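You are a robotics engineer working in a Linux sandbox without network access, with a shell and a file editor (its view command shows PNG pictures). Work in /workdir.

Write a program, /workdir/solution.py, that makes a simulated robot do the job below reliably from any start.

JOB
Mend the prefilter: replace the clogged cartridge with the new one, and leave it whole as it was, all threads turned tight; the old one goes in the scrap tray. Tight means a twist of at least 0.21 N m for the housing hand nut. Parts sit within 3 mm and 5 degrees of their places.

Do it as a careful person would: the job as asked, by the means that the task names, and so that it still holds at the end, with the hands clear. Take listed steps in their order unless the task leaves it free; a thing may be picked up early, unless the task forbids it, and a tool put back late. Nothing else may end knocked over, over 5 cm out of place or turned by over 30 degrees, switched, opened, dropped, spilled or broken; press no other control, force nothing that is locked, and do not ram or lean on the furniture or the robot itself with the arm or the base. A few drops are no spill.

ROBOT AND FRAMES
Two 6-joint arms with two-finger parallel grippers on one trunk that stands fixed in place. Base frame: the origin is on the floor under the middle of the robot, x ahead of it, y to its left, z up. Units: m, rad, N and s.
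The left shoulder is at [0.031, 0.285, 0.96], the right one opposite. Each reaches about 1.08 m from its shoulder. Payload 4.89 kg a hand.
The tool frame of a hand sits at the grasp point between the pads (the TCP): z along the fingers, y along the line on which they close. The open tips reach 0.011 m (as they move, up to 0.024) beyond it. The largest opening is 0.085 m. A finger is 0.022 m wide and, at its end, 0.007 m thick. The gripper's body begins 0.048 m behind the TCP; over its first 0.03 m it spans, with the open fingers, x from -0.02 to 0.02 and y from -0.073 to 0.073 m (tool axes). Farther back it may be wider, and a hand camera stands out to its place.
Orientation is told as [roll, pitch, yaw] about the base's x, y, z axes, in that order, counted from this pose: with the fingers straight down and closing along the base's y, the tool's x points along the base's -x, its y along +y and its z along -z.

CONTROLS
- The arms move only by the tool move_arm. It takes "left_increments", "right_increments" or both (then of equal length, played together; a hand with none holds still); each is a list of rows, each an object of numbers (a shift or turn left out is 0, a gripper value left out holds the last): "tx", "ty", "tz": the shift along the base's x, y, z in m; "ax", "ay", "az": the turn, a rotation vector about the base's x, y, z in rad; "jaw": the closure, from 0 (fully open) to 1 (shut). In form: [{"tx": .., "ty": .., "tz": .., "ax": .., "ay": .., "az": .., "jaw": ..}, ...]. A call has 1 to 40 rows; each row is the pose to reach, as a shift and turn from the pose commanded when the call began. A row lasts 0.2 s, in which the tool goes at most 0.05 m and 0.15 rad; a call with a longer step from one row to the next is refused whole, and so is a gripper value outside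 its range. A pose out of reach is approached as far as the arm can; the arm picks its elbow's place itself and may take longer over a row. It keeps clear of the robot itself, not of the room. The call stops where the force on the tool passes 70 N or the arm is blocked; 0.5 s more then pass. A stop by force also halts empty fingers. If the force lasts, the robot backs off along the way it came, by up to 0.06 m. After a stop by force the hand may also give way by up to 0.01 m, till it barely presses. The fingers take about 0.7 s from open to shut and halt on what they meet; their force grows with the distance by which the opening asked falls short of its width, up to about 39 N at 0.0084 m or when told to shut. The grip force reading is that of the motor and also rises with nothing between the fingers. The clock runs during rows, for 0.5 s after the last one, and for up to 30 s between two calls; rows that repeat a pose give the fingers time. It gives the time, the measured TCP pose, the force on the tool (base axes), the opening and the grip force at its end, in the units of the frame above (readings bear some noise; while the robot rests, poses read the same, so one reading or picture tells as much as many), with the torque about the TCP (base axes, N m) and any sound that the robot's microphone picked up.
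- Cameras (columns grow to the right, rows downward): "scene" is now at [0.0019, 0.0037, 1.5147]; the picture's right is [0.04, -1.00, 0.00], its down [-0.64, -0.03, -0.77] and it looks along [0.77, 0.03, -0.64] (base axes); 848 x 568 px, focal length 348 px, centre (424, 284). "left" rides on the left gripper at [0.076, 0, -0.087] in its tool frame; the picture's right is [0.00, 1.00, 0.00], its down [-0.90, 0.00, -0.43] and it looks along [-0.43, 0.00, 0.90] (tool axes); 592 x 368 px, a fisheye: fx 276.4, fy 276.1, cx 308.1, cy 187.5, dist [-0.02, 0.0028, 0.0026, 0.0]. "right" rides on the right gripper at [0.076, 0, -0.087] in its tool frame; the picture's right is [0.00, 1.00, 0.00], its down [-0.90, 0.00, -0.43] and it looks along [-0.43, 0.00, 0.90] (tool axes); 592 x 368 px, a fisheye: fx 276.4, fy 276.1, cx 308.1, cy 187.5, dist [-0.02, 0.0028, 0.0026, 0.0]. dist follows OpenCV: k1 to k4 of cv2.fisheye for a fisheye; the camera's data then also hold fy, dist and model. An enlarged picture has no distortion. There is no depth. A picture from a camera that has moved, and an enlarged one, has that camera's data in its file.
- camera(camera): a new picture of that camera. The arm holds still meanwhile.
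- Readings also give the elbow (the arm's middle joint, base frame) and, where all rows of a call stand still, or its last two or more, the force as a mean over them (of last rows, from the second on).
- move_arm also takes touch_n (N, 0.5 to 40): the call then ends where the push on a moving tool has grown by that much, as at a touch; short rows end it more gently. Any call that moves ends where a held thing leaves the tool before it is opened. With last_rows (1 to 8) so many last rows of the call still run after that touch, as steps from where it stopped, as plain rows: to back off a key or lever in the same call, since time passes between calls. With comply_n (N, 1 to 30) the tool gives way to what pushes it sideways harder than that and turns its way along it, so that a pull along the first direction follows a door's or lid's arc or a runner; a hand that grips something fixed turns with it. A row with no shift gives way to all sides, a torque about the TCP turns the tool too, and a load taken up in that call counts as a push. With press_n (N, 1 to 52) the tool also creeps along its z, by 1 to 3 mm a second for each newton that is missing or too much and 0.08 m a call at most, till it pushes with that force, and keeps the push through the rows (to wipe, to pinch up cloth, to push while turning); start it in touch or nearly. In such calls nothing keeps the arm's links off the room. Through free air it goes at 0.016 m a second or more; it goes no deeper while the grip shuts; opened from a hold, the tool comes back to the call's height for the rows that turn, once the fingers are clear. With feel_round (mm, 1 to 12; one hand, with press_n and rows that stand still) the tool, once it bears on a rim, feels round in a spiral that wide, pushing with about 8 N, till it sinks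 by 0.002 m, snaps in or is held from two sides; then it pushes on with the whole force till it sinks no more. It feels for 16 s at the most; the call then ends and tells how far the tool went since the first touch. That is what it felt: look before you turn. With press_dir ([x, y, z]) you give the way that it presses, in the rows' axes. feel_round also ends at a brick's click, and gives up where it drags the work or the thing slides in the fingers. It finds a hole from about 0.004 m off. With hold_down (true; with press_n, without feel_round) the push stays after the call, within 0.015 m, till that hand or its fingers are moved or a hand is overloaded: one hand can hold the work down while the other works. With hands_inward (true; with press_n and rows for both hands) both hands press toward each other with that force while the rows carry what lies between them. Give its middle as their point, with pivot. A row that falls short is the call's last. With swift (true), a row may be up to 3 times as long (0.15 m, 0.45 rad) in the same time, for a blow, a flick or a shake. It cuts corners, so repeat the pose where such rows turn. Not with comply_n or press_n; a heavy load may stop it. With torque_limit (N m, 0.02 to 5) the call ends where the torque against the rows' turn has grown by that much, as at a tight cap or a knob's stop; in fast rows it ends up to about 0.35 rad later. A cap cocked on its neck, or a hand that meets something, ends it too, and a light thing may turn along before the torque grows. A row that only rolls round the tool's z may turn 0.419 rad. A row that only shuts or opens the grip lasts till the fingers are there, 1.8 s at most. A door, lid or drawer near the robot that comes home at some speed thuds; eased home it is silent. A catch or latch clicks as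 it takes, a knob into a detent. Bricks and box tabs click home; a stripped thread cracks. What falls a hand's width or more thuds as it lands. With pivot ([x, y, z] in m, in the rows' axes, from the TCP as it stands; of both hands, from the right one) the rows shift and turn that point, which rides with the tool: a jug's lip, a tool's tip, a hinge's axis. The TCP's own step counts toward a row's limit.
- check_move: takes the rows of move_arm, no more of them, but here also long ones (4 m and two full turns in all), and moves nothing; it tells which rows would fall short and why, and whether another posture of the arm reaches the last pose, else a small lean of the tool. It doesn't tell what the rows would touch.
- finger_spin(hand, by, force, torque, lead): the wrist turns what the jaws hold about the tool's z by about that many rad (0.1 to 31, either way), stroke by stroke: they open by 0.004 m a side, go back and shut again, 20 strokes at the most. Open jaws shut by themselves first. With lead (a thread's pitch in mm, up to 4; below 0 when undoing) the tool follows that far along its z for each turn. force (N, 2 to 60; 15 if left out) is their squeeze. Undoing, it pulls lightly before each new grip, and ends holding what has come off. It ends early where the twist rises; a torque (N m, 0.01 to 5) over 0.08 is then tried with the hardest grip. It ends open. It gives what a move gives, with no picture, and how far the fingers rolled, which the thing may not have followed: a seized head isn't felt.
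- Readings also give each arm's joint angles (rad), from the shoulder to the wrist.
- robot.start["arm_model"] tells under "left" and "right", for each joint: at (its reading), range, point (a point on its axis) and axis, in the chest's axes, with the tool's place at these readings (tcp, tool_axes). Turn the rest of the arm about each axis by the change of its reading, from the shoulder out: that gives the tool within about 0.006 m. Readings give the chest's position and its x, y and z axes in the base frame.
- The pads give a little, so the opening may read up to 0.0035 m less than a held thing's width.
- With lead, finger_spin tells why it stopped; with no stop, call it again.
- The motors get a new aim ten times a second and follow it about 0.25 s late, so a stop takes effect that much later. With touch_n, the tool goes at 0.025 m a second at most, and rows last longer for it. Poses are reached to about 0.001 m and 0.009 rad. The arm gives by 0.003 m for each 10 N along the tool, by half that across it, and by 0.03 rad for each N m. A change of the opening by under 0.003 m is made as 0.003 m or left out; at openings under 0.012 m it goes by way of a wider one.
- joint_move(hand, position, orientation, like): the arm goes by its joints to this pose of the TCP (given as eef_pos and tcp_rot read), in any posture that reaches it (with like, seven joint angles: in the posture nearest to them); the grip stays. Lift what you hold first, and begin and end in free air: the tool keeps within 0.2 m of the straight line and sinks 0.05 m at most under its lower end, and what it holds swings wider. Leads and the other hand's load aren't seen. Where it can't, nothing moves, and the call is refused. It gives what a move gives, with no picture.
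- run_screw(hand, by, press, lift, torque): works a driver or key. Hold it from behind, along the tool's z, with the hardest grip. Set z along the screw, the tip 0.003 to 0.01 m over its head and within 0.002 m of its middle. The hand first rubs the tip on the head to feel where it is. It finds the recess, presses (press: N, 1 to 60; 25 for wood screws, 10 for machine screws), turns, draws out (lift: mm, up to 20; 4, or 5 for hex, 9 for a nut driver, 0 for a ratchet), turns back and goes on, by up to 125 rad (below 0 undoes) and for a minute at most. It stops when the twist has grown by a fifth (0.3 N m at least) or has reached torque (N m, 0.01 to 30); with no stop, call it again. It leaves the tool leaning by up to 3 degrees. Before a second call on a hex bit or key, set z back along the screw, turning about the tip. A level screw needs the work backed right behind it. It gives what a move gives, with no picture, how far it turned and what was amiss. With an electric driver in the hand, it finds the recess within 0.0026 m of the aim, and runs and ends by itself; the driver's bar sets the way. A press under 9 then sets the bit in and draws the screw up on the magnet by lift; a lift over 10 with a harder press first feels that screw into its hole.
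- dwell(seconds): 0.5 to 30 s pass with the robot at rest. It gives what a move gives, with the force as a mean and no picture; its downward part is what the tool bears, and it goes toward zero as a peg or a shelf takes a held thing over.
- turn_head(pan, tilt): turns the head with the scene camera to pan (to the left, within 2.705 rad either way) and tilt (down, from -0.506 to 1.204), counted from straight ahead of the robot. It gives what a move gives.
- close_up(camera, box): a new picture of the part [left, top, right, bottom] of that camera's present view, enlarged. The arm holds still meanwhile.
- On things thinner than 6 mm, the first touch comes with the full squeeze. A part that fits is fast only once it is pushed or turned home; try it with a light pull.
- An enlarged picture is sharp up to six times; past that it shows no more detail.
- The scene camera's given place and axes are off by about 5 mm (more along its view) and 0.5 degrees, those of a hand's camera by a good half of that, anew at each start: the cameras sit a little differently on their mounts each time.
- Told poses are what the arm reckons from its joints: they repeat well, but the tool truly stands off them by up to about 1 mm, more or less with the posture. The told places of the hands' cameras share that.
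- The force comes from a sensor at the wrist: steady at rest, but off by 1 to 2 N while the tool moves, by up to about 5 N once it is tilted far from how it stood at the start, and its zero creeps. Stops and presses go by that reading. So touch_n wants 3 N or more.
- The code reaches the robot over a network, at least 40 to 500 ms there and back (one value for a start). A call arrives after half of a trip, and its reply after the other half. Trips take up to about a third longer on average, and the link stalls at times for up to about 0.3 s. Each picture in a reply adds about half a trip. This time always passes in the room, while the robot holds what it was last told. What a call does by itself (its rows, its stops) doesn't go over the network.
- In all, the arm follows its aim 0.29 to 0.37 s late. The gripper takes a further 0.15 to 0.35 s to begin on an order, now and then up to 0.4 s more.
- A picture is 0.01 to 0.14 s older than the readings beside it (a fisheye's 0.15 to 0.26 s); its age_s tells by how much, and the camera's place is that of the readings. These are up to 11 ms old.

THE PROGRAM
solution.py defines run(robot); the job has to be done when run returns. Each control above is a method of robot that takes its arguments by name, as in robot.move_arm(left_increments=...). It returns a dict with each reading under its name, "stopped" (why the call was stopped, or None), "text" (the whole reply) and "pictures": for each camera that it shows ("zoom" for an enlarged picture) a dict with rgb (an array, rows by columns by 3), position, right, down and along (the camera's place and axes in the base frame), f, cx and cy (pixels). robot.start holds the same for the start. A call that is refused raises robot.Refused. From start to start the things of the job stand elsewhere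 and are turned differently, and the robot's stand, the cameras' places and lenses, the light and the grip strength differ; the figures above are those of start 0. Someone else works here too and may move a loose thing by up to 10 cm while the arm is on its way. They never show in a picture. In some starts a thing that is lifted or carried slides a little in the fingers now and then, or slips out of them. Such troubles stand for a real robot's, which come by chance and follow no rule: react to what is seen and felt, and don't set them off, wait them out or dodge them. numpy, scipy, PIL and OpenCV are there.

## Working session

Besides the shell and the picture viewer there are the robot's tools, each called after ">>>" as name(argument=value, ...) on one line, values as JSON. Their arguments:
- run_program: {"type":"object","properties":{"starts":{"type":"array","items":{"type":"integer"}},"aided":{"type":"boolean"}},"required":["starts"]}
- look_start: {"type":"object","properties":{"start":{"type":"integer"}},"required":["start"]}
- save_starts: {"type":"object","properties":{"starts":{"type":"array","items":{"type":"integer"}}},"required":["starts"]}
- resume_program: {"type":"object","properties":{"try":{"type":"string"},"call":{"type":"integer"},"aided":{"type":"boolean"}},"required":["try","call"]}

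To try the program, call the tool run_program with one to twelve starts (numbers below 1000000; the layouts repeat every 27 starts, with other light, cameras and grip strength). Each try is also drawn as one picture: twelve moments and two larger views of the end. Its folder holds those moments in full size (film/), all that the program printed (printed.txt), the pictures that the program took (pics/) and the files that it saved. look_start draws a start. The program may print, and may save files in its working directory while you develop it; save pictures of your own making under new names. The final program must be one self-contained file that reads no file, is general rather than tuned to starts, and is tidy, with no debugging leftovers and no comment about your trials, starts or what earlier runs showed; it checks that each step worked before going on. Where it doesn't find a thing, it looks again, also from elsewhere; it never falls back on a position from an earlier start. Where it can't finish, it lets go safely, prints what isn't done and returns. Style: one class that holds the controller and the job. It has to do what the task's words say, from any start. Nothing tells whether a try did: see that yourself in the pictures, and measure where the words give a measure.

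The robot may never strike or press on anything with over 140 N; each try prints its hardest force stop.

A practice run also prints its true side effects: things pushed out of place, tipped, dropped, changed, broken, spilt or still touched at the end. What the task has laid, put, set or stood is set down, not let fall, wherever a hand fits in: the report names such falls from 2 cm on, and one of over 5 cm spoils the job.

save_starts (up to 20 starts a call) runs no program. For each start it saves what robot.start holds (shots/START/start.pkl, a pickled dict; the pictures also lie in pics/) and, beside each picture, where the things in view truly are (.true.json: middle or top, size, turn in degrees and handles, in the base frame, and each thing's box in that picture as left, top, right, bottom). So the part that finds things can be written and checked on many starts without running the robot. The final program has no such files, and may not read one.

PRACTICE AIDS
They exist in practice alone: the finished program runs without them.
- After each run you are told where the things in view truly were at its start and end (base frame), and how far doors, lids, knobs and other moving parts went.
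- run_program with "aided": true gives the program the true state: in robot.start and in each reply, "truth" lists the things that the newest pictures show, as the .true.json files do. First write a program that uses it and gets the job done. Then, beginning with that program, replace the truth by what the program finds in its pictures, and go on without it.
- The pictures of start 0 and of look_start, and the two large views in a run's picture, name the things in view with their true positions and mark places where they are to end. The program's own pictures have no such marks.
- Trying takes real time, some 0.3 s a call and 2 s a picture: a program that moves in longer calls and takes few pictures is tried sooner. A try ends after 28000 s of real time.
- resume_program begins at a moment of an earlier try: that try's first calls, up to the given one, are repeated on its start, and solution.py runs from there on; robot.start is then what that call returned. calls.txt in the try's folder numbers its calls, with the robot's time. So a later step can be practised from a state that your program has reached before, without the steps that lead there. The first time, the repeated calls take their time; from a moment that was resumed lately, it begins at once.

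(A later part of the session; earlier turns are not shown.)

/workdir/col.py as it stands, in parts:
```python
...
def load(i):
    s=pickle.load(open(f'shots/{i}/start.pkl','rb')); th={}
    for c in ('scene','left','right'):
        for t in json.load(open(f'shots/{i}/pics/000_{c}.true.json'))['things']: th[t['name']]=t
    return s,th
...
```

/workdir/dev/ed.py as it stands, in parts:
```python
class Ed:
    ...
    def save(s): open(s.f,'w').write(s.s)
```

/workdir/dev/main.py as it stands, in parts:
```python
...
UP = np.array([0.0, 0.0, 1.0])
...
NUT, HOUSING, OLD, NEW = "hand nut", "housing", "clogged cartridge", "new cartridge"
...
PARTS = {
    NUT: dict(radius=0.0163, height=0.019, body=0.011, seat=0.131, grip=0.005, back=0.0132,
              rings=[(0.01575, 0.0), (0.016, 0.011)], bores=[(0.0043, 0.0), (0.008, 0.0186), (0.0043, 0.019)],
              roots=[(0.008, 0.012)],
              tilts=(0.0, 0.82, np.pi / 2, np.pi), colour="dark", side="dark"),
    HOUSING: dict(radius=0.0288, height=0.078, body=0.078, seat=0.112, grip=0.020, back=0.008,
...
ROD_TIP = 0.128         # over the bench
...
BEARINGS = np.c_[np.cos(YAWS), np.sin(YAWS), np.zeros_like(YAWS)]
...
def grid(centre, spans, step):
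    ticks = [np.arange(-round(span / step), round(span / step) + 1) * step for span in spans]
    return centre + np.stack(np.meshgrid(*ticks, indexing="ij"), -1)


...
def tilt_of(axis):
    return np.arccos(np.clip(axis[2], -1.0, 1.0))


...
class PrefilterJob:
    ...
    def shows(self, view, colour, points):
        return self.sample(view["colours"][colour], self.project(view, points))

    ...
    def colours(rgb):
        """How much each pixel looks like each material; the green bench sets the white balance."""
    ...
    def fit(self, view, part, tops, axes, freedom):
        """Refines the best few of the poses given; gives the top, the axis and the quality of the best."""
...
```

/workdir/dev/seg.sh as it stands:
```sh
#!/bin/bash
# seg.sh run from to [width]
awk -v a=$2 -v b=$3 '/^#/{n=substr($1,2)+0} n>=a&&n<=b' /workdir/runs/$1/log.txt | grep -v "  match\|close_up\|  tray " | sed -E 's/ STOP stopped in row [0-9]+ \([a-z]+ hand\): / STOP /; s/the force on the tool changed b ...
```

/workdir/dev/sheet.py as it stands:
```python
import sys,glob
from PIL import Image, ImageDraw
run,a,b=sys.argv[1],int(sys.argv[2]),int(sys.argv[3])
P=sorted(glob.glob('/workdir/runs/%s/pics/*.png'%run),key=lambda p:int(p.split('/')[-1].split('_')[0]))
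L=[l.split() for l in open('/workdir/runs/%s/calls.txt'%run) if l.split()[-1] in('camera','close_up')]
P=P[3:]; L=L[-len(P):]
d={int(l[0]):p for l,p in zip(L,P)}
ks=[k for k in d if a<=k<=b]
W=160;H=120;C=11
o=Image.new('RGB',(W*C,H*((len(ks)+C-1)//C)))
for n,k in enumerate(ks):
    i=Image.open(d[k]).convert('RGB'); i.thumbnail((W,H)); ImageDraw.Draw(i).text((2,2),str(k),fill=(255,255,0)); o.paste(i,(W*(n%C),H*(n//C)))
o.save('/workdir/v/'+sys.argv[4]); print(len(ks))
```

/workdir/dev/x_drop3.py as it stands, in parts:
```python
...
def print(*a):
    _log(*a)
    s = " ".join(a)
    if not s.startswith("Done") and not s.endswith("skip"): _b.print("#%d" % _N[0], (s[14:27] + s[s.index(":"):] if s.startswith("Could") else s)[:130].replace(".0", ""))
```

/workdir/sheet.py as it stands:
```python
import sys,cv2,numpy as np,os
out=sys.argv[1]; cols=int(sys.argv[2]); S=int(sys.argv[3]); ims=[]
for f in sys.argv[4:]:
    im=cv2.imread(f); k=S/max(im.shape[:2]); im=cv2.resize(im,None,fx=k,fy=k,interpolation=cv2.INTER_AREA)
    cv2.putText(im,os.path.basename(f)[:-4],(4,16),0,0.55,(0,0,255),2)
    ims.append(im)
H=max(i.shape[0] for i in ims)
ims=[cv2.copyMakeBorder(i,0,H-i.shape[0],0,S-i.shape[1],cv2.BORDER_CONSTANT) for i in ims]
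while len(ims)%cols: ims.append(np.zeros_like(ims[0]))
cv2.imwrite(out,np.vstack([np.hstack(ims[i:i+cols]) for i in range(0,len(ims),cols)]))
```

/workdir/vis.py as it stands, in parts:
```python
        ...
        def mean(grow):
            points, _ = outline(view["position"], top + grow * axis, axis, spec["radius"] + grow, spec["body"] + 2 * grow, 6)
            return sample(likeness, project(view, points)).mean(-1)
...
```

```bash
cd /workdir; dev/seg.sh 052_start74 150 245 170 | grep -v "^     fit.*q 0.[0-4]" | head -110; python3 dev/sheet.py 052_start74 134 250 s74.png
```

```text
#150  survey>viewpoints>look camera {'camera': 'left'}
     fit clogged cartridge [0.9159, 0.0993, 0.766] axis [0.349, 0.937] q 0.54 moved [6.0, 30.4, 0.0] ERR [8.9, 29.3, -22.0] tilt 90
#154 292.1 travel>go>follow L p[0.5097,0.3901,1.1203] r[-0.004,0.002,-0.005] F[1.1,0.7,0.0] Tz0.0 w0.0616
#155 293.4 approach>hover>set_jaws R p[0.5101,-0.3896,1.1202] r[0.0,0.004,0.0] F[0.1,0.2,-0.7] Tz-0.01 w0.0616
#156 299.5 travel>go>follow R p[0.5103,-0.3897,1.1206] r[-0.002,0.004,-2.555] F[-0.3,0.1,-0.7] Tz0.0 w0.0616
#157 304.3 travel>go>follow R p[0.9078,0.0773,0.9228] r[0.0,0.646,-1.929] F[0.1,0.9,0.0] Tz-0.02 w0.0616
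#158 308.9 hover>descend>feel_to R p[0.9078,0.0776,0.8278] r[0.0,0.646,-1.929] F[0.6,1.1,0.5] Tz0.02 w0.0616
     fit clogged cartridge [0.9184, 0.0997, 0.7613] axis [0.351, 0.936] q 0.91 moved [2.6, 0.7, -4.7] ERR [11.4, 29.7, -26.7] tilt 90
#160 316.4 approach>go>follow R p[0.9105,0.0786,0.8275] r[0.0,0.646,-1.93] F[0.2,1.0,0.0] Tz-0.03 w0.0616
#161 319.7 approach>descend>feel_to R p[0.9105,0.0788,0.7673] r[0.0,0.646,-1.929] F[0.5,0.9,0.4] Tz0.02 w0.0616
     fit clogged cartridge [0.9184, 0.0996, 0.7612] axis [0.35, 0.937] q 0.77 moved [0.1, -0.1, -0.1] ERR [11.4, 29.6, -26.8] tilt 90
#163 321.8 approach>go>follow R p[0.9105,0.0773,0.7677] r[-0.003,0.654,-1.932] F[0.6,1.6,0.4] Tz0.01 w0.0616
#164 323.0 approach>go>follow R p[0.9104,0.0785,0.7676] r[0.0,0.646,-1.929] F[0.2,0.8,-0.4] Tz-0.01 w0.0616
#165 328.7 scrap>lift>set_jaws R p[0.9099,0.0786,0.7679] r[-0.004,0.644,-1.934] F[0.5,1.1,0.1] Tz-0.02 w0.0468
Could not yet put the clogged cartridge in the scrap tray: the clogged cartridge is not in the fingers
#167 333.4 carry>skim>follow R p[0.8071,0.0186,0.8502] r[0.009,0.003,-1.924] F[0.0,0.0,-4.1] Tz0.01 w0.0468
#168 338.4 carry>skim>follow R p[0.8032,0.0195,0.8477] r[0.003,0.007,-0.028] F[-11.4,1.4,-7.3] Tz-0.86 w0.0484
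#169 343.5 carry>skim>follow R p[0.8099,0.017,0.8656] r[-0.009,-0.002,1.93] F[-0.4,-0.2,-0.1] Tz-0.01 w0.0 ['heard: thud']
#170 349.2 carry>skim>follow R p[0.8125,-0.1656,0.8658] r[0.002,0.642,1.681] F[0.0,-0.7,0.1] Tz0.02 w0.0
#171 352.6 carry>descend>feel_to R p[0.8115,-0.1659,0.8024] r[0.002,0.642,1.681] F[0.0,-1.4,0.1] Tz0.02 w0.0
Could not yet put the clogged cartridge down: the clogged cartridge is not in the fingers
#172 353.8 let_go>set_jaws R p[0.8116,-0.1659,0.8025] r[0.002,0.642,1.681] F[0.3,-1.4,0.2] Tz-0.01 w0.016
#173 355.9 rise>go>follow R p[0.8118,-0.1658,0.9229] r[0.002,0.642,1.683] F[-0.2,-1.6,-0.1] Tz0.02 w0.016
#174 360.3 travel>go>follow R p[0.5096,-0.3897,1.1199] r[-0.003,0.002,-0.002] F[-0.2,0.1,-0.7] Tz-0.02 w0.016
     fit clogged cartridge [0.8049, 0.0146, 0.762] axis [-0.744, -0.668] q 0.84 moved [-24.0, -24.3, -0.0] ERR [-24.1, -21.4, -20.0] tilt 90
     fit hand nut [0.86, -0.3085, 0.7592] axis [0.0, 0.0] q 0.86 moved [1.1, 0.5, 0.0] ERR [-2.0, 1.5, 0.2] tilt 0
     fit housing [0.9229, -0.2824, 0.8182] axis [0.0, 0.0] q 0.65 moved [-2.0, -0.4, 0.0] ERR [-3.1, 0.6, 0.2] tilt 180
     fit housing [0.9745, -0.2999, 0.769] axis [0.945, -0.326] q 0.51 moved [34.7, -11.9, -0.0] ERR [48.5, -16.9, -49.0] tilt 180
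     fit housing [0.9228, -0.2825, 0.7402] axis [0.0, 0.0] q 0.80 moved [-2.1, -0.5, 0.0] ERR [-3.2, 0.5, -77.8] tilt 180
     fit new cartridge [0.8412, -0.2105, 0.8042] axis [0.0, 0.0] q 0.71 moved [0.3, -0.5, -0.0] ERR [-1.8, 0.5, 0.2] tilt 0
#186 374.0 approach>hover>set_jaws R p[0.5097,-0.3897,1.12] r[-0.003,0.002,-0.002] F[0.0,0.1,-0.9] Tz-0.02 w0.0612
#187 378.5 travel>go>follow R p[0.8373,0.0439,0.923] r[0.005,-0.262,0.726] F[-0.2,0.4,-0.4] Tz-0.03 w0.0612
#188 383.3 hover>descend>feel_to R p[0.8377,0.0438,0.8236] r[0.005,-0.262,0.726] F[0.0,-0.1,-0.2] Tz0.01 w0.0612
     fit clogged cartridge [0.8045, 0.0142, 0.7605] axis [-0.741, -0.672] q 0.68 moved [-0.7, -0.6, -1.5] ERR [-24.5, -21.8, -21.5] tilt 90
#190 390.7 approach>go>follow R p[0.8377,0.0438,0.8237] r[-0.002,-0.255,0.736] F[-0.3,0.1,0.0] Tz0.0 w0.0612
#191 393.7 approach>descend>feel_to R p[0.8379,0.0444,0.7761] r[-0.002,-0.255,0.736] F[-0.4,0.1,-0.4] Tz-0.01 w0.0612 STOP touch
Could not yet put the clogged cartridge in the scrap tray: the right hand meets something on its way down
#192 396.0 rise>go>follow R p[0.8374,0.0441,0.9235] r[-0.002,-0.258,0.737] F[-0.4,0.3,-0.6] Tz-0.04 w0.0612
#193 400.4 travel>go>follow R p[0.5103,-0.3895,1.1197] r[0.002,0.0,0.0] F[0.3,-0.1,-0.4] Tz-0.03 w0.0612
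     fit clogged cartridge [0.8048, 0.0146, 0.762] axis [-0.744, -0.668] q 0.85 moved [-21.0, -21.3, -0.0] ERR [-24.2, -21.4, -20.0] tilt 90
     fit hand nut [0.86, -0.3085, 0.7592] axis [0.0, 0.0] q 0.85 moved [1.1, 0.5, 0.0] ERR [-2.0, 1.5, 0.2] tilt 0
     fit housing [0.9228, -0.2824, 0.8182] axis [0.0, 0.0] q 0.63 moved [-2.0, -0.4, 0.0] ERR [-3.2, 0.6, 0.2] tilt 180
     fit housing [0.9024, -0.2755, 0.769] axis [-0.947, 0.32] q 0.51 moved [-37.6, 12.5, -0.0] ERR [-23.6, 7.5, -49.0] tilt 180
     fit housing [0.9227, -0.2825, 0.7402] axis [0.0, 0.0] q 0.81 moved [-2.1, -0.5, 0.0] ERR [-3.3, 0.5, -77.8] tilt 180
     fit new cartridge [0.8412, -0.2105, 0.8042] axis [0.0, 0.0] q 0.70 moved [0.3, -0.5, -0.0] ERR [-1.8, 0.5, 0.2] tilt 0
#207 419.1 approach>hover>set_jaws L p[0.5099,0.3899,1.1202] r[-0.004,0.002,-0.007] F[1.3,0.7,0.3] Tz0.0 w0.0828
#208 423.2 travel>go>follow L p[0.8282,0.0364,0.9228] r[0.004,-0.077,-0.839] F[1.2,0.6,0.2] Tz-0.01 w0.0828
#209 428.0 hover>descend>feel_to L p[0.8284,0.0365,0.824] r[0.004,-0.077,-0.839] F[1.3,1.2,0.1] Tz-0.01 w0.0828
     fit clogged cartridge [0.8049, 0.0134, 0.762] axis [-0.741, -0.671] q 0.88 moved [-0.2, -1.5, 0.0] ERR [-24.1, -22.6, -20.0] tilt 90
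#211 433.5 approach>go>follow L p[0.8282,0.0354,0.824] r[-0.001,-0.084,-0.838] F[1.0,1.0,0.9] Tz-0.01 w0.0828
#212 436.5 approach>descend>feel_to L p[0.8274,0.0356,0.7694] r[-0.001,-0.084,-0.838] F[1.0,0.7,0.3] Tz0.0 w0.0828
     fit clogged cartridge [0.8046, 0.0141, 0.7621] axis [-0.744, -0.667] q 0.86 moved [-0.3, 0.6, 0.0] ERR [-24.4, -21.9, -19.9] tilt 90
#214 438.3 approach>go>follow L p[0.8286,0.0355,0.7697] r[0.004,-0.079,-0.831] F[0.9,1.0,0.1] Tz-0.01 w0.0828
#215 439.5 approach>go>follow L p[0.8276,0.0367,0.7698] r[-0.009,-0.078,-0.838] F[1.1,0.7,0.5] Tz-0.01 w0.0828
#216 440.8 approach>go>follow L p[0.8289,0.0354,0.7686] r[0.003,-0.078,-0.84] F[1.1,0.7,0.3] Tz-0.01 w0.0828
#217 442.8 scrap>lift>set_jaws L p[0.829,0.0354,0.7687] r[0.002,-0.079,-0.838] F[1.5,1.2,0.1] Tz-0.01 w0.064
#218 444.2 scrap>lift>feel_to L p[0.8286,0.0353,0.7839] r[0.004,-0.079,-0.838] F[1.0,0.9,-1.2] Tz-0.01 w0.064
#219 446.3 rise>go>follow L p[0.8282,0.0355,0.8333] r[0.004,-0.079,-0.838] F[1.3,0.9,-1.2] Tz-0.02 w0.064
#220 451.0 carry>skim>follow L p[0.7947,-0.0792,0.9208] r[-0.002,-0.002,-2.196] F[0.9,0.4,-1.2] Tz0.01 w0.064
#221 456.4 carry>descend>feel_to L p[0.7947,-0.0799,0.8068] r[0.002,-0.002,-2.196] F[0.4,0.2,1.4] Tz-0.02 w0.064
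     fit clogged cartridge [0.7688, -0.0612, 0.7996] axis [-0.811, 0.585] q 0.78 moved [-0.4, -0.6, 12.8] ERR [-26.2, 17.8, -22.4] tilt 90
#223 460.0 line_up>go>follow L p[0.7941,-0.0816,0.8039] r[0.021,-0.007,-2.205] F[-4.5,-4.8,19.3] Tz-0.21 w0.064
#224 461.2 line_up>go>follow L p[0.7952,-0.0797,0.7982] r[0.007,0.002,-2.206] F[-8.1,-5.8,27.7] Tz-0.29 w0.0652
#225 462.5 line_up>go>follow L p[0.7959,-0.0779,0.7919] r[0.0,-0.009,-2.198] F[-5.8,-5.9,26.6] Tz-0.3 w0.0652
#226 463.4 scrap>set_down>feel_to L p[0.7965,-0.0785,0.7918] r[0.002,-0.009,-2.199] F[-1.9,-1.0,2.7] Tz-0.06 w0.0652 STOP touch
Could not yet put the clogged cartridge in the scrap tray: the clogged cartridge does not come to rest where it should
#228 470.8 carry>skim>follow L p[0.8048,0.0631,0.8046] r[-0.003,-0.004,-1.883] F[1.3,0.7,-1.0] Tz-0.01 w0.0652
#230 482.4 line_up>go>follow L p[0.8052,0.0632,0.789] r[-0.005,-0.004,-1.883] F[1.0,0.8,-0.7] Tz0.01 w0.0648
#231 484.6 park>set_down>feel_to L p[0.804,0.0631,0.7579] r[-0.003,-0.002,-1.883] F[0.8,0.8,0.1] Tz0.02 w0.0648 STOP touch
Could not yet put the clogged cartridge down: the clogged cartridge does not come to rest where it should
#233 489.4 carry>skim>follow L p[0.772,0.1644,0.8033] r[-0.002,0.004,-1.78] F[1.0,0.1,-0.8] Tz0.0 w0.0648
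#235 501.6 line_up>go>follow L p[0.7719,0.1655,0.7893] r[0.0,0.004,-1.78] F[1.0,0.3,-0.9] Tz0.0 w0.0648
#236 503.8 park>set_down>feel_to L p[0.7718,0.1648,0.7581] r[-0.002,0.002,-1.78] F[1.7,-0.4,0.4] Tz0.02 w0.0648 STOP touch
Could not yet put the clogged cartridge down: the clogged cartridge does not come to rest where it should
#237 504.8 let_go>put_away>feel_to L p[0.7719,0.1649,0.7618] r[0.0,0.004,-1.78] F[1.2,0.1,-1.0] Tz0.0 w0.0648
#238 506.0 let_go>set_jaws L p[0.7719,0.1649,0.7618] r[0.0,0.004,-1.78] F[1.5,0.3,-0.4] Tz0.0 w0.0816
#239 508.5 rise>go>follow L p[0.7718,0.1648,0.9231] r[-0.002,0.004,-1.78] F[1.0,0.6,-0.5] Tz-0.01 w0.0816
#240 512.9 travel>go>follow L p[0.5097,0.3903,1.1198] r[0.002,-0.002,0.0] F[1.1,0.4,-0.4] Tz-0.01 w0.0816
     fit clogged cartridge [0.742, 0.1701, 0.762] axis [-0.98, 0.2] q 0.87 moved [-32.9, 8.1, -0.0] ERR [-30.0, 7.1, -20.0] tilt 90
     fit hand nut [0.86, -0.3085, 0.7592] axis [0.0, 0.0] q 0.86 moved [1.1, 0.5, 0.0] ERR [-2.0, 1.5, 0.2] tilt 0
63
```

View /workdir/v/s74.png

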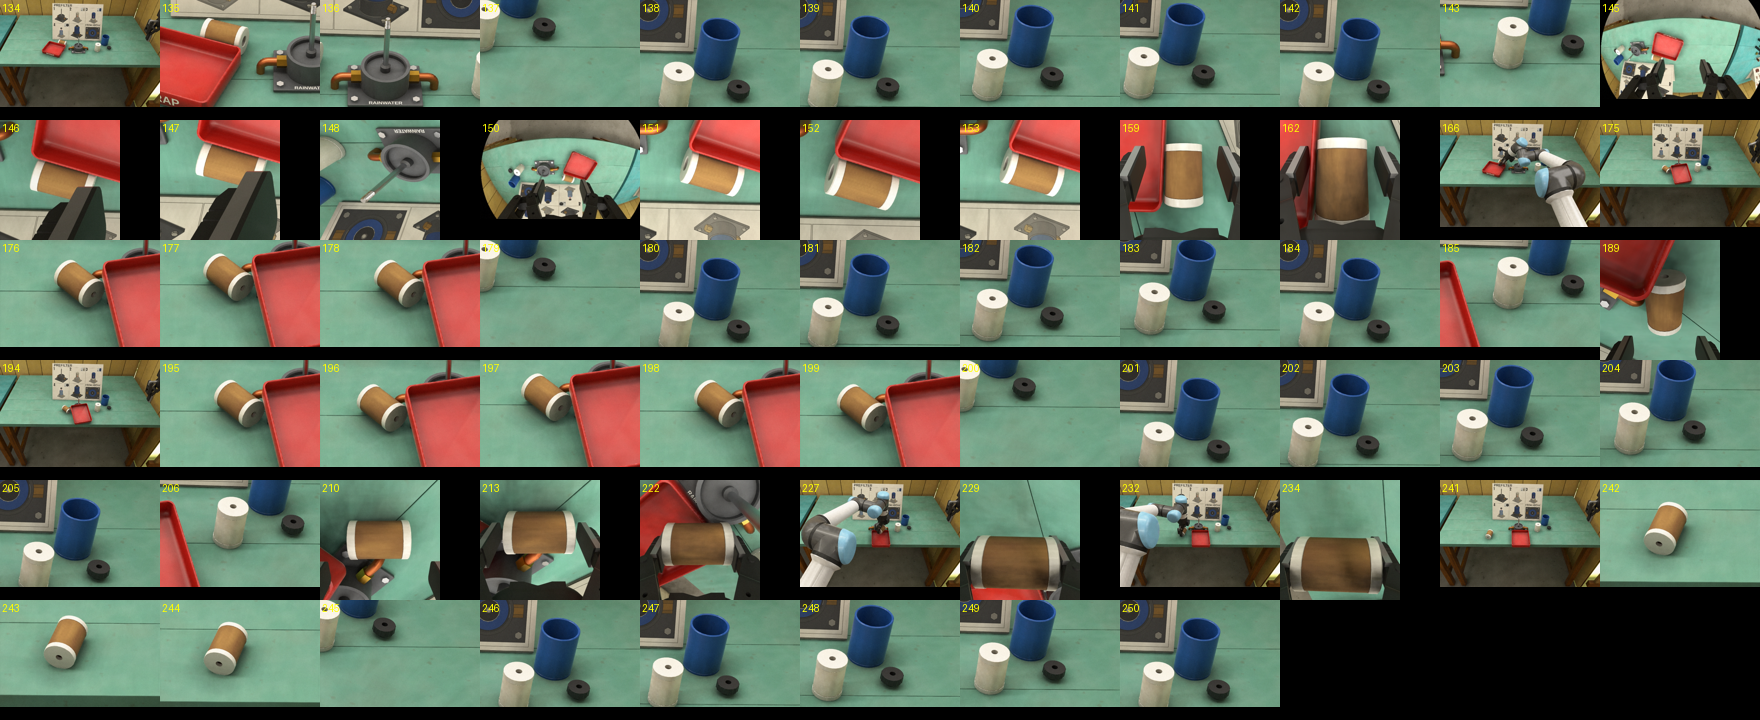

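```bash
cd /workdir && dev/seg.sh 052_start72 546 655 150 | grep -v "fit hand nut\|fit housing\|fit clog" | grep -v "^     fit.*q 0.[0-3]" | head -50; python3 - <<'E'
import glob
from PIL import Image, ImageDraw
def pics(run):
    P=sorted(glob.glob('/workdir/runs/%s/pics/*.png'%run),key=lambda p:int(p.split('/')[-1].split('_')[0]))
    L=[l.split() for l in open('/workdir/runs/%s/calls.txt'%run) if l.split()[-1] in('camera','close_up')]
    P=P[3:]; L=L[-len(P):]
    return {int(l[0]):p for l,p in zip(L,P)}
import re
def rod(run,a,b):
    return [int(l.split()[0][1:]) for l in open('/workdir/runs/%s/log.txt'%run) if l.startswith('#') and 'close_up' in l and a<=int(l.split()[0][1:])<=b]
S=[]
for run,a,b,n in (('052_start72',102,150,22),('052_start69',535,613,22),('052_start72',653,710,11),('052_start67',211,330,22)):
    d=pics(run); ks=[k for k in d if a<=k<=b]; ks=ks[::max(1,len(ks)//n)][:n]; S+=[(run[-2:],k,d[k]) for k in ks]
W,H,C=160,120,11
o=Image.new('RGB',(W*C,H*((len(S)+C-1)//C)))
for n,(r,k,p) in enumerate(S):
    i=Image.open(p).convert('RGB'); i.thumbnail((W,H)); ImageDraw.Draw(i).text((2,2),'%s:%d'%(r,k),fill=(255,255,0)); o.paste(i,(W*(n%C),H*(n//C)))
o.save('/workdir/v/s72.png')
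E
```

```text
#546 958.8 rise>go>follow R p[0.9222,-0.2174,0.8218] r[0.0,0.649,2.176] F[-0.5,0.6,-1.5] Tz0.02 w0.0437
#547 961.9 carry>skim>follow R p[0.9222,-0.2174,0.8461] r[0.0,0.0,2.173] F[-0.5,0.5,-0.9] Tz0.0 w0.0437
#548 966.7 carry>skim>follow R p[0.9225,-0.2174,0.8466] r[0.0,-0.002,0.112] F[-0.7,0.4,-0.4] Tz0.0 w0.0 STOP the held thing left the tool; the command
Could not yet fit the new cartridge: the new cartridge has slipped out of the fingers
#549 968.1 let_go>set_jaws R p[0.9225,-0.2174,0.8466] r[0.0,-0.002,0.112] F[-0.5,0.5,0.1] Tz0.0 w0.016
#550 970.1 rise>go>follow R p[0.9225,-0.2175,0.9231] r[0.0,-0.002,0.112] F[-0.6,0.7,-0.3] Tz-0.01 w0.016
#551 974.0 travel>go>follow R p[0.5099,-0.3901,1.1197] r[-0.005,0.0,0.0] F[-0.7,0.8,-0.2] Tz-0.01 w0.016
     fit new cartridge [0.9873, -0.2419, 0.7617] axis [1.0, -0.015] q 0.77 moved [29.5, 1.1, 0.0] ERR [34.3, -0.9, -26.3] tilt 90
#569 993.4 approach>hover>set_jaws R p[0.51,-0.39,1.1197] r[-0.005,0.0,0.0] F[-0.4,0.8,-0.5] Tz-0.01 w0.0611
#570 997.6 travel>go>follow R p[0.9685,-0.2418,0.9229] r[0.002,-0.157,-0.012] F[-0.9,0.1,-0.7] Tz-0.02 w0.0611
#571 1002.5 hover>descend>feel_to R p[0.9681,-0.2412,0.823] r[0.002,-0.157,-0.012] F[-0.1,0.8,-0.1] Tz-0.01 w0.0611
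     fit new cartridge [0.9848, -0.2412, 0.7619] axis [1.0, -0.006] q 0.72 moved [-2.2, 0.7, 0.2] ERR [31.8, -0.2, -26.1] tilt 90
#573 1009.8 approach>go>follow R p[0.9649,-0.2412,0.8234] r[0.002,-0.165,-0.012] F[-0.6,0.6,0.1] Tz0.0 w0.0611
#574 1012.9 approach>descend>feel_to R p[0.9651,-0.2404,0.7701] r[0.002,-0.165,-0.012] F[-0.5,0.6,0.0] Tz-0.03 w0.0611
     fit new cartridge [0.9849, -0.2412, 0.762] axis [1.0, -0.006] q 0.69 moved [0.2, -0.1, 0.1] ERR [31.9, -0.2, -26.0] tilt 90
#576 1015.2 approach>go>follow R p[0.9663,-0.2417,0.77] r[0.002,-0.157,-0.003] F[-0.7,0.8,-0.1] Tz-0.03 w0.0611
#577 1016.5 approach>go>follow R p[0.9663,-0.2416,0.7701] r[0.002,-0.157,-0.003] F[-0.3,1.0,0.0] Tz-0.03 w0.0611
#578 1017.9 approach>go>follow R p[0.9657,-0.2405,0.77] r[-0.003,-0.164,-0.009] F[-0.4,0.4,-0.2] Tz-0.01 w0.0611
#579 1020.1 stand_up>lift>set_jaws R p[0.9657,-0.2405,0.7701] r[-0.003,-0.164,-0.009] F[-0.2,0.3,-0.1] Tz-0.01 w0.0437
#580 1021.7 stand_up>lift>feel_to R p[0.9656,-0.2407,0.7846] r[-0.003,-0.166,-0.009] F[-0.7,0.3,-1.6] Tz-0.02 w0.0437
#581 1028.0 carry>skim>follow R p[0.9264,-0.248,0.7872] r[-0.002,0.002,-2.546] F[-0.8,0.4,-1.2] Tz0.02 w0.0437
#582 1031.0 carry>skim>follow R p[0.8482,-0.2203,0.8228] r[0.0,-0.168,-2.515] F[-0.7,0.6,-1.2] Tz-0.01 w0.0437
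#583 1032.8 carry>descend>feel_to R p[0.8483,-0.2203,0.8032] r[0.0,-0.168,-2.515] F[-0.8,0.4,-1.2] Tz0.02 w0.0437
     fit new cartridge [0.8318, -0.2325, 0.7946] axis [-0.81, -0.586] q 0.62 moved [-0.9, -0.9, 12.9] ERR [-27.2, -19.5, -27.4] tilt 90
     fit new cartridge [0.8317, -0.2327, 0.7942] axis [-0.81, -0.586] q 0.59 moved [-1.6, -0.3, 12.5] ERR [-27.3, -19.7, -27.8] tilt 90
     fit new cartridge [0.8308, -0.2325, 0.7935] axis [-0.81, -0.586] q 0.58 moved [-1.3, -1.7, 11.8] ERR [-28.2, -19.5, -28.5] tilt 90
     fit new cartridge [0.8311, -0.2349, 0.7867] axis [-0.81, -0.586] q 0.45 moved [-2.7, -1.7, 4.9] ERR [-27.9, -21.9, -35.3] tilt 90
     fit new cartridge [0.8305, -0.2312, 0.7872] axis [-0.809, -0.585] q 0.45 moved [-1.0, -1.2, 5.5] ERR [-28.5, -18.2, -34.8] tilt 90
#585 1041.9 line_up>go>follow R p[0.8495,-0.2204,0.7907] r[0.003,-0.139,-2.515] F[-0.1,0.5,-1.5] Tz0.01 w0.0437
#586 1043.8 park>set_down>feel_to R p[0.8497,-0.2196,0.7706] r[0.003,-0.139,-2.515] F[-0.5,0.5,-0.1] Tz-0.01 w0.0437 STOP touch
#587 1045.4 set_down>release>set_jaws R p[0.8497,-0.2196,0.7706] r[0.003,-0.139,-2.515] F[-0.3,0.2,-0.3] Tz-0.02 w0.0615
#588 1047.9 rise>go>follow R p[0.8492,-0.2193,0.9228] r[0.003,-0.139,-2.515] F[0.0,0.6,-0.5] Tz-0.02 w0.0615
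#589 1051.9 travel>go>follow R p[0.8492,-0.2195,0.923] r[-0.004,-0.002,-1.098] F[-0.7,0.1,-0.8] Tz-0.02 w0.0615
#590 1055.8 travel>go>follow R p[0.8494,-0.2198,0.9228] r[0.005,-0.003,0.323] F[-0.4,0.8,-0.3] Tz-0.01 w0.0615
#591 1059.6 travel>go>follow R p[0.5098,-0.3893,1.1198] r[0.001,0.003,0.0] F[-0.4,0.9,-0.4] Tz-0.01 w0.0615
     fit new cartridge [0.8275, -0.2348, 0.7617] axis [-0.819, -0.574] q 0.43 moved [-10.4, -6.8, 0.0] ERR [-32.5, -22.8, -26.3] tilt 90
#611 1088.8 travel>go>follow L p[0.7295,0.2198,1.0191] r[-0.003,-0.124,0.004] F[1.0,0.4,0.1] Tz0.0 w0.0611
#612  survey>viewpoints>look camera {'camera': 'left'}
     fit new cartridge [0.8428, -0.25, 0.7617] axis [-0.821, -0.57] q 0.41 moved [-16.1, -7.0, 0.0] ERR [-17.2, -38.0, -26.3] tilt 90
#623 1104.3 travel>go>follow L p[0.7299,0.0396,1.0203] r[0.002,-0.115,-0.004] F[0.9,0.5,0.7] Tz-0.01 w0.0611
#624  survey>viewpoints>look camera {'camera': 'left'}
#633 1118.9 travel>go>follow L p[0.5105,0.3905,1.12] r[-0.003,0.0,-0.004] F[0.7,0.2,0.5] Tz-0.01 w0.0611
#634 1121.7 travel>go>follow R p[0.73,-0.3402,1.0199] r[-0.005,-0.121,-0.002] F[-0.9,0.4,-0.1] Tz-0.02 w0.0615
#635  survey>viewpoints>look camera {'camera': 'right'}
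#646 1135.3 travel>go>follow R p[0.7299,-0.1594,1.0198] r[0.0,-0.121,0.005] F[-0.2,0.2,-0.3] Tz0.0 w0.0615
#647  survey>viewpoints>look camera {'camera': 'right'}
#652 1148.0 travel>go>follow R p[0.5098,-0.3901,1.1197] r[0.005,0.0,-0.005] F[0.0,0.5,-0.1] Tz0.0 w0.0615
Could not yet fit the new cartridge: the new cartridge is not to be seen
     fit new cartridge [0.8275, -0.2348, 0.7617] axis [-0.819, -0.573] q 0.41 moved [-10.3, -6.8, 0.0] ERR [-32.5, -22.8, -26.3] tilt 90
```

View /workdir/v/s72.png

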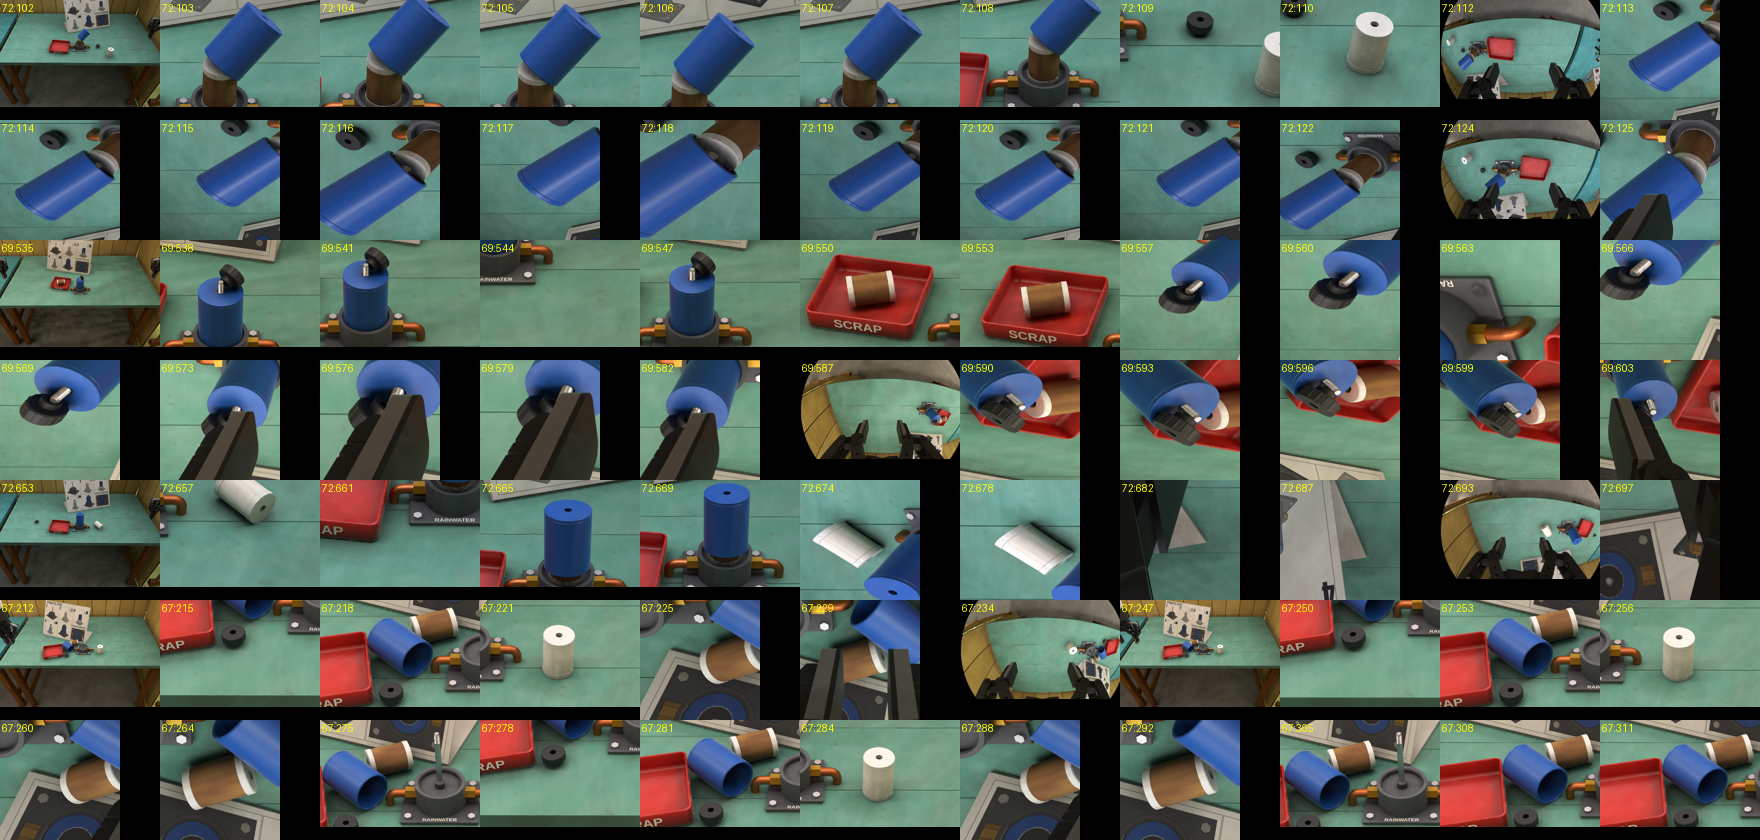

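```bash
cd /workdir && awk '/^#/{n=$1} /fit hand nut/ && / q 0.[6-9]/{print n, $4,$5,$6, $11}' runs/052_start72/log.txt | tail -4; cat > dev/t_askew.py <<'E'
import sys,glob,json,time; sys.path[:0]=['/workdir/dev','/workdir']
from main import *
from PIL import Image
def pics(run):
    P=sorted(glob.glob('/workdir/runs/%s/pics/*.png'%run),key=lambda p:int(p.split('/')[-1].split('_')[0]))
    L=[l.split() for l in open('/workdir/runs/%s/calls.txt'%run) if l.split()[-1] in('camera','close_up')]
    P=P[3:]; L=L[-len(P):]
    return {int(l[0]):p for l,p in zip(L,P)}
def view(p):
    j=json.load(open(p[:-4]+'.json')); v={k:(np.array(x) if isinstance(x,list) else x) for k,x in j.items()}
    v['rgb']=np.array(Image.open(p).convert('RGB')); v['colours']=PrefilterJob.colours(v['rgb']); return v
J=PrefilterJob.__new__(PrefilterJob)
if __name__=='__main__':
  for run,base,part,ks in (('052_start72',[.85,-.06,.74],HOUSING,(103,105,113,114,120,121)),('052_start69',[.8,-.01,.74],NUT,(538,547,557,560,590,599))):
    d=pics(run); J.base=np.array(base); spec=PARTS[part]
    for k in ks:
        v=view(d[k]); t0=time.time()
        axes=np.vstack([np.sin(t)*BEARINGS[::2]+np.cos(t)*UP for t in np.arange(0.2,1.5,0.15)])
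        R=spec['radius']
        mid=grid(J.base+ROD_TIP*UP,(1.2*R,1.2*R,0.5*R),R/9).reshape(-1,3)
        ring=mid[:,None]+0.8*min(R,spec['body']/2)*(BEARINGS[::5,:2]@[v['right'],v['down']])
        mid=mid[J.shows(v,spec['colour'],ring).mean(1)>0.7]
        top,axis,q=J.fit(v,part,mid[:,None]+0.5*spec['body']*axes,axes,np.diag([.01]*3+[.1]*3))
        print(run,k,len(mid),np.round((top-0.5*spec['height']*axis-J.base)*1e3,1),round(np.degrees(tilt_of(axis))),np.round(axis,2),'q %.2f'%q,'%.1fs'%(time.time()-t0),flush=True)
E
timeout 550 python3 dev/t_askew.py
```

```text
#227 [0.8631, -0.2069, 0.7589] 0.83
#246 [0.8631, -0.2069, 0.7589] 0.82
#277 [0.8631, -0.2069, 0.7589] 0.83
#309 [0.8631, -0.2069, 0.7589] 0.83
052_start72 103 859 [ 16.  -32.2 139.4] 45 [ 0.26 -0.65  0.71] q 0.75 14.8s
052_start72 105 858 [ 11.1 -31.5 142.8] 45 [ 0.26 -0.65  0.71] q 0.80 16.4s
052_start72 113 1385 [ 10.6 -24.3 129.6] 42 [ 0.25 -0.62  0.74] q 0.57 24.0s
052_start72 114 1437 [ 10.6 -24.3 129.6] 42 [ 0.25 -0.62  0.74] q 0.68 25.3s
052_start72 120 1433 [ 10.6 -24.3 129.6] 42 [ 0.25 -0.62  0.74] q 0.70 20.4s
052_start72 121 1186 [ 20.1 -36.3 124.4] 36 [ 0.19 -0.56  0.81] q 0.48 19.1s
052_start69 538 897 [-10.6 -16.7 135.9] 57 [ 0.4  -0.73  0.55] q 0.46 14.9s
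052_start69 547 825 [-29.3 -16.3 150.1] 55 [ 0.45 -0.68  0.58] q 0.44 11.7s
052_start69 557 263 [  4.9 -12.7 136.5] 71 [ 0.71 -0.63  0.32] q 0.53 3.7s
052_start69 560 271 [  4.8 -16.8 124.7] 13 [0.15 0.17 0.97] q 0.49 3.9s
052_start69 590 1104 [  8.8 -14.9 132.3] 71 [ 0.69 -0.65  0.32] q 0.82 15.4s
052_start69 599 1060 [  8.8 -14.8 132.3] 71 [ 0.69 -0.65  0.32] q 0.81 14.9s
```

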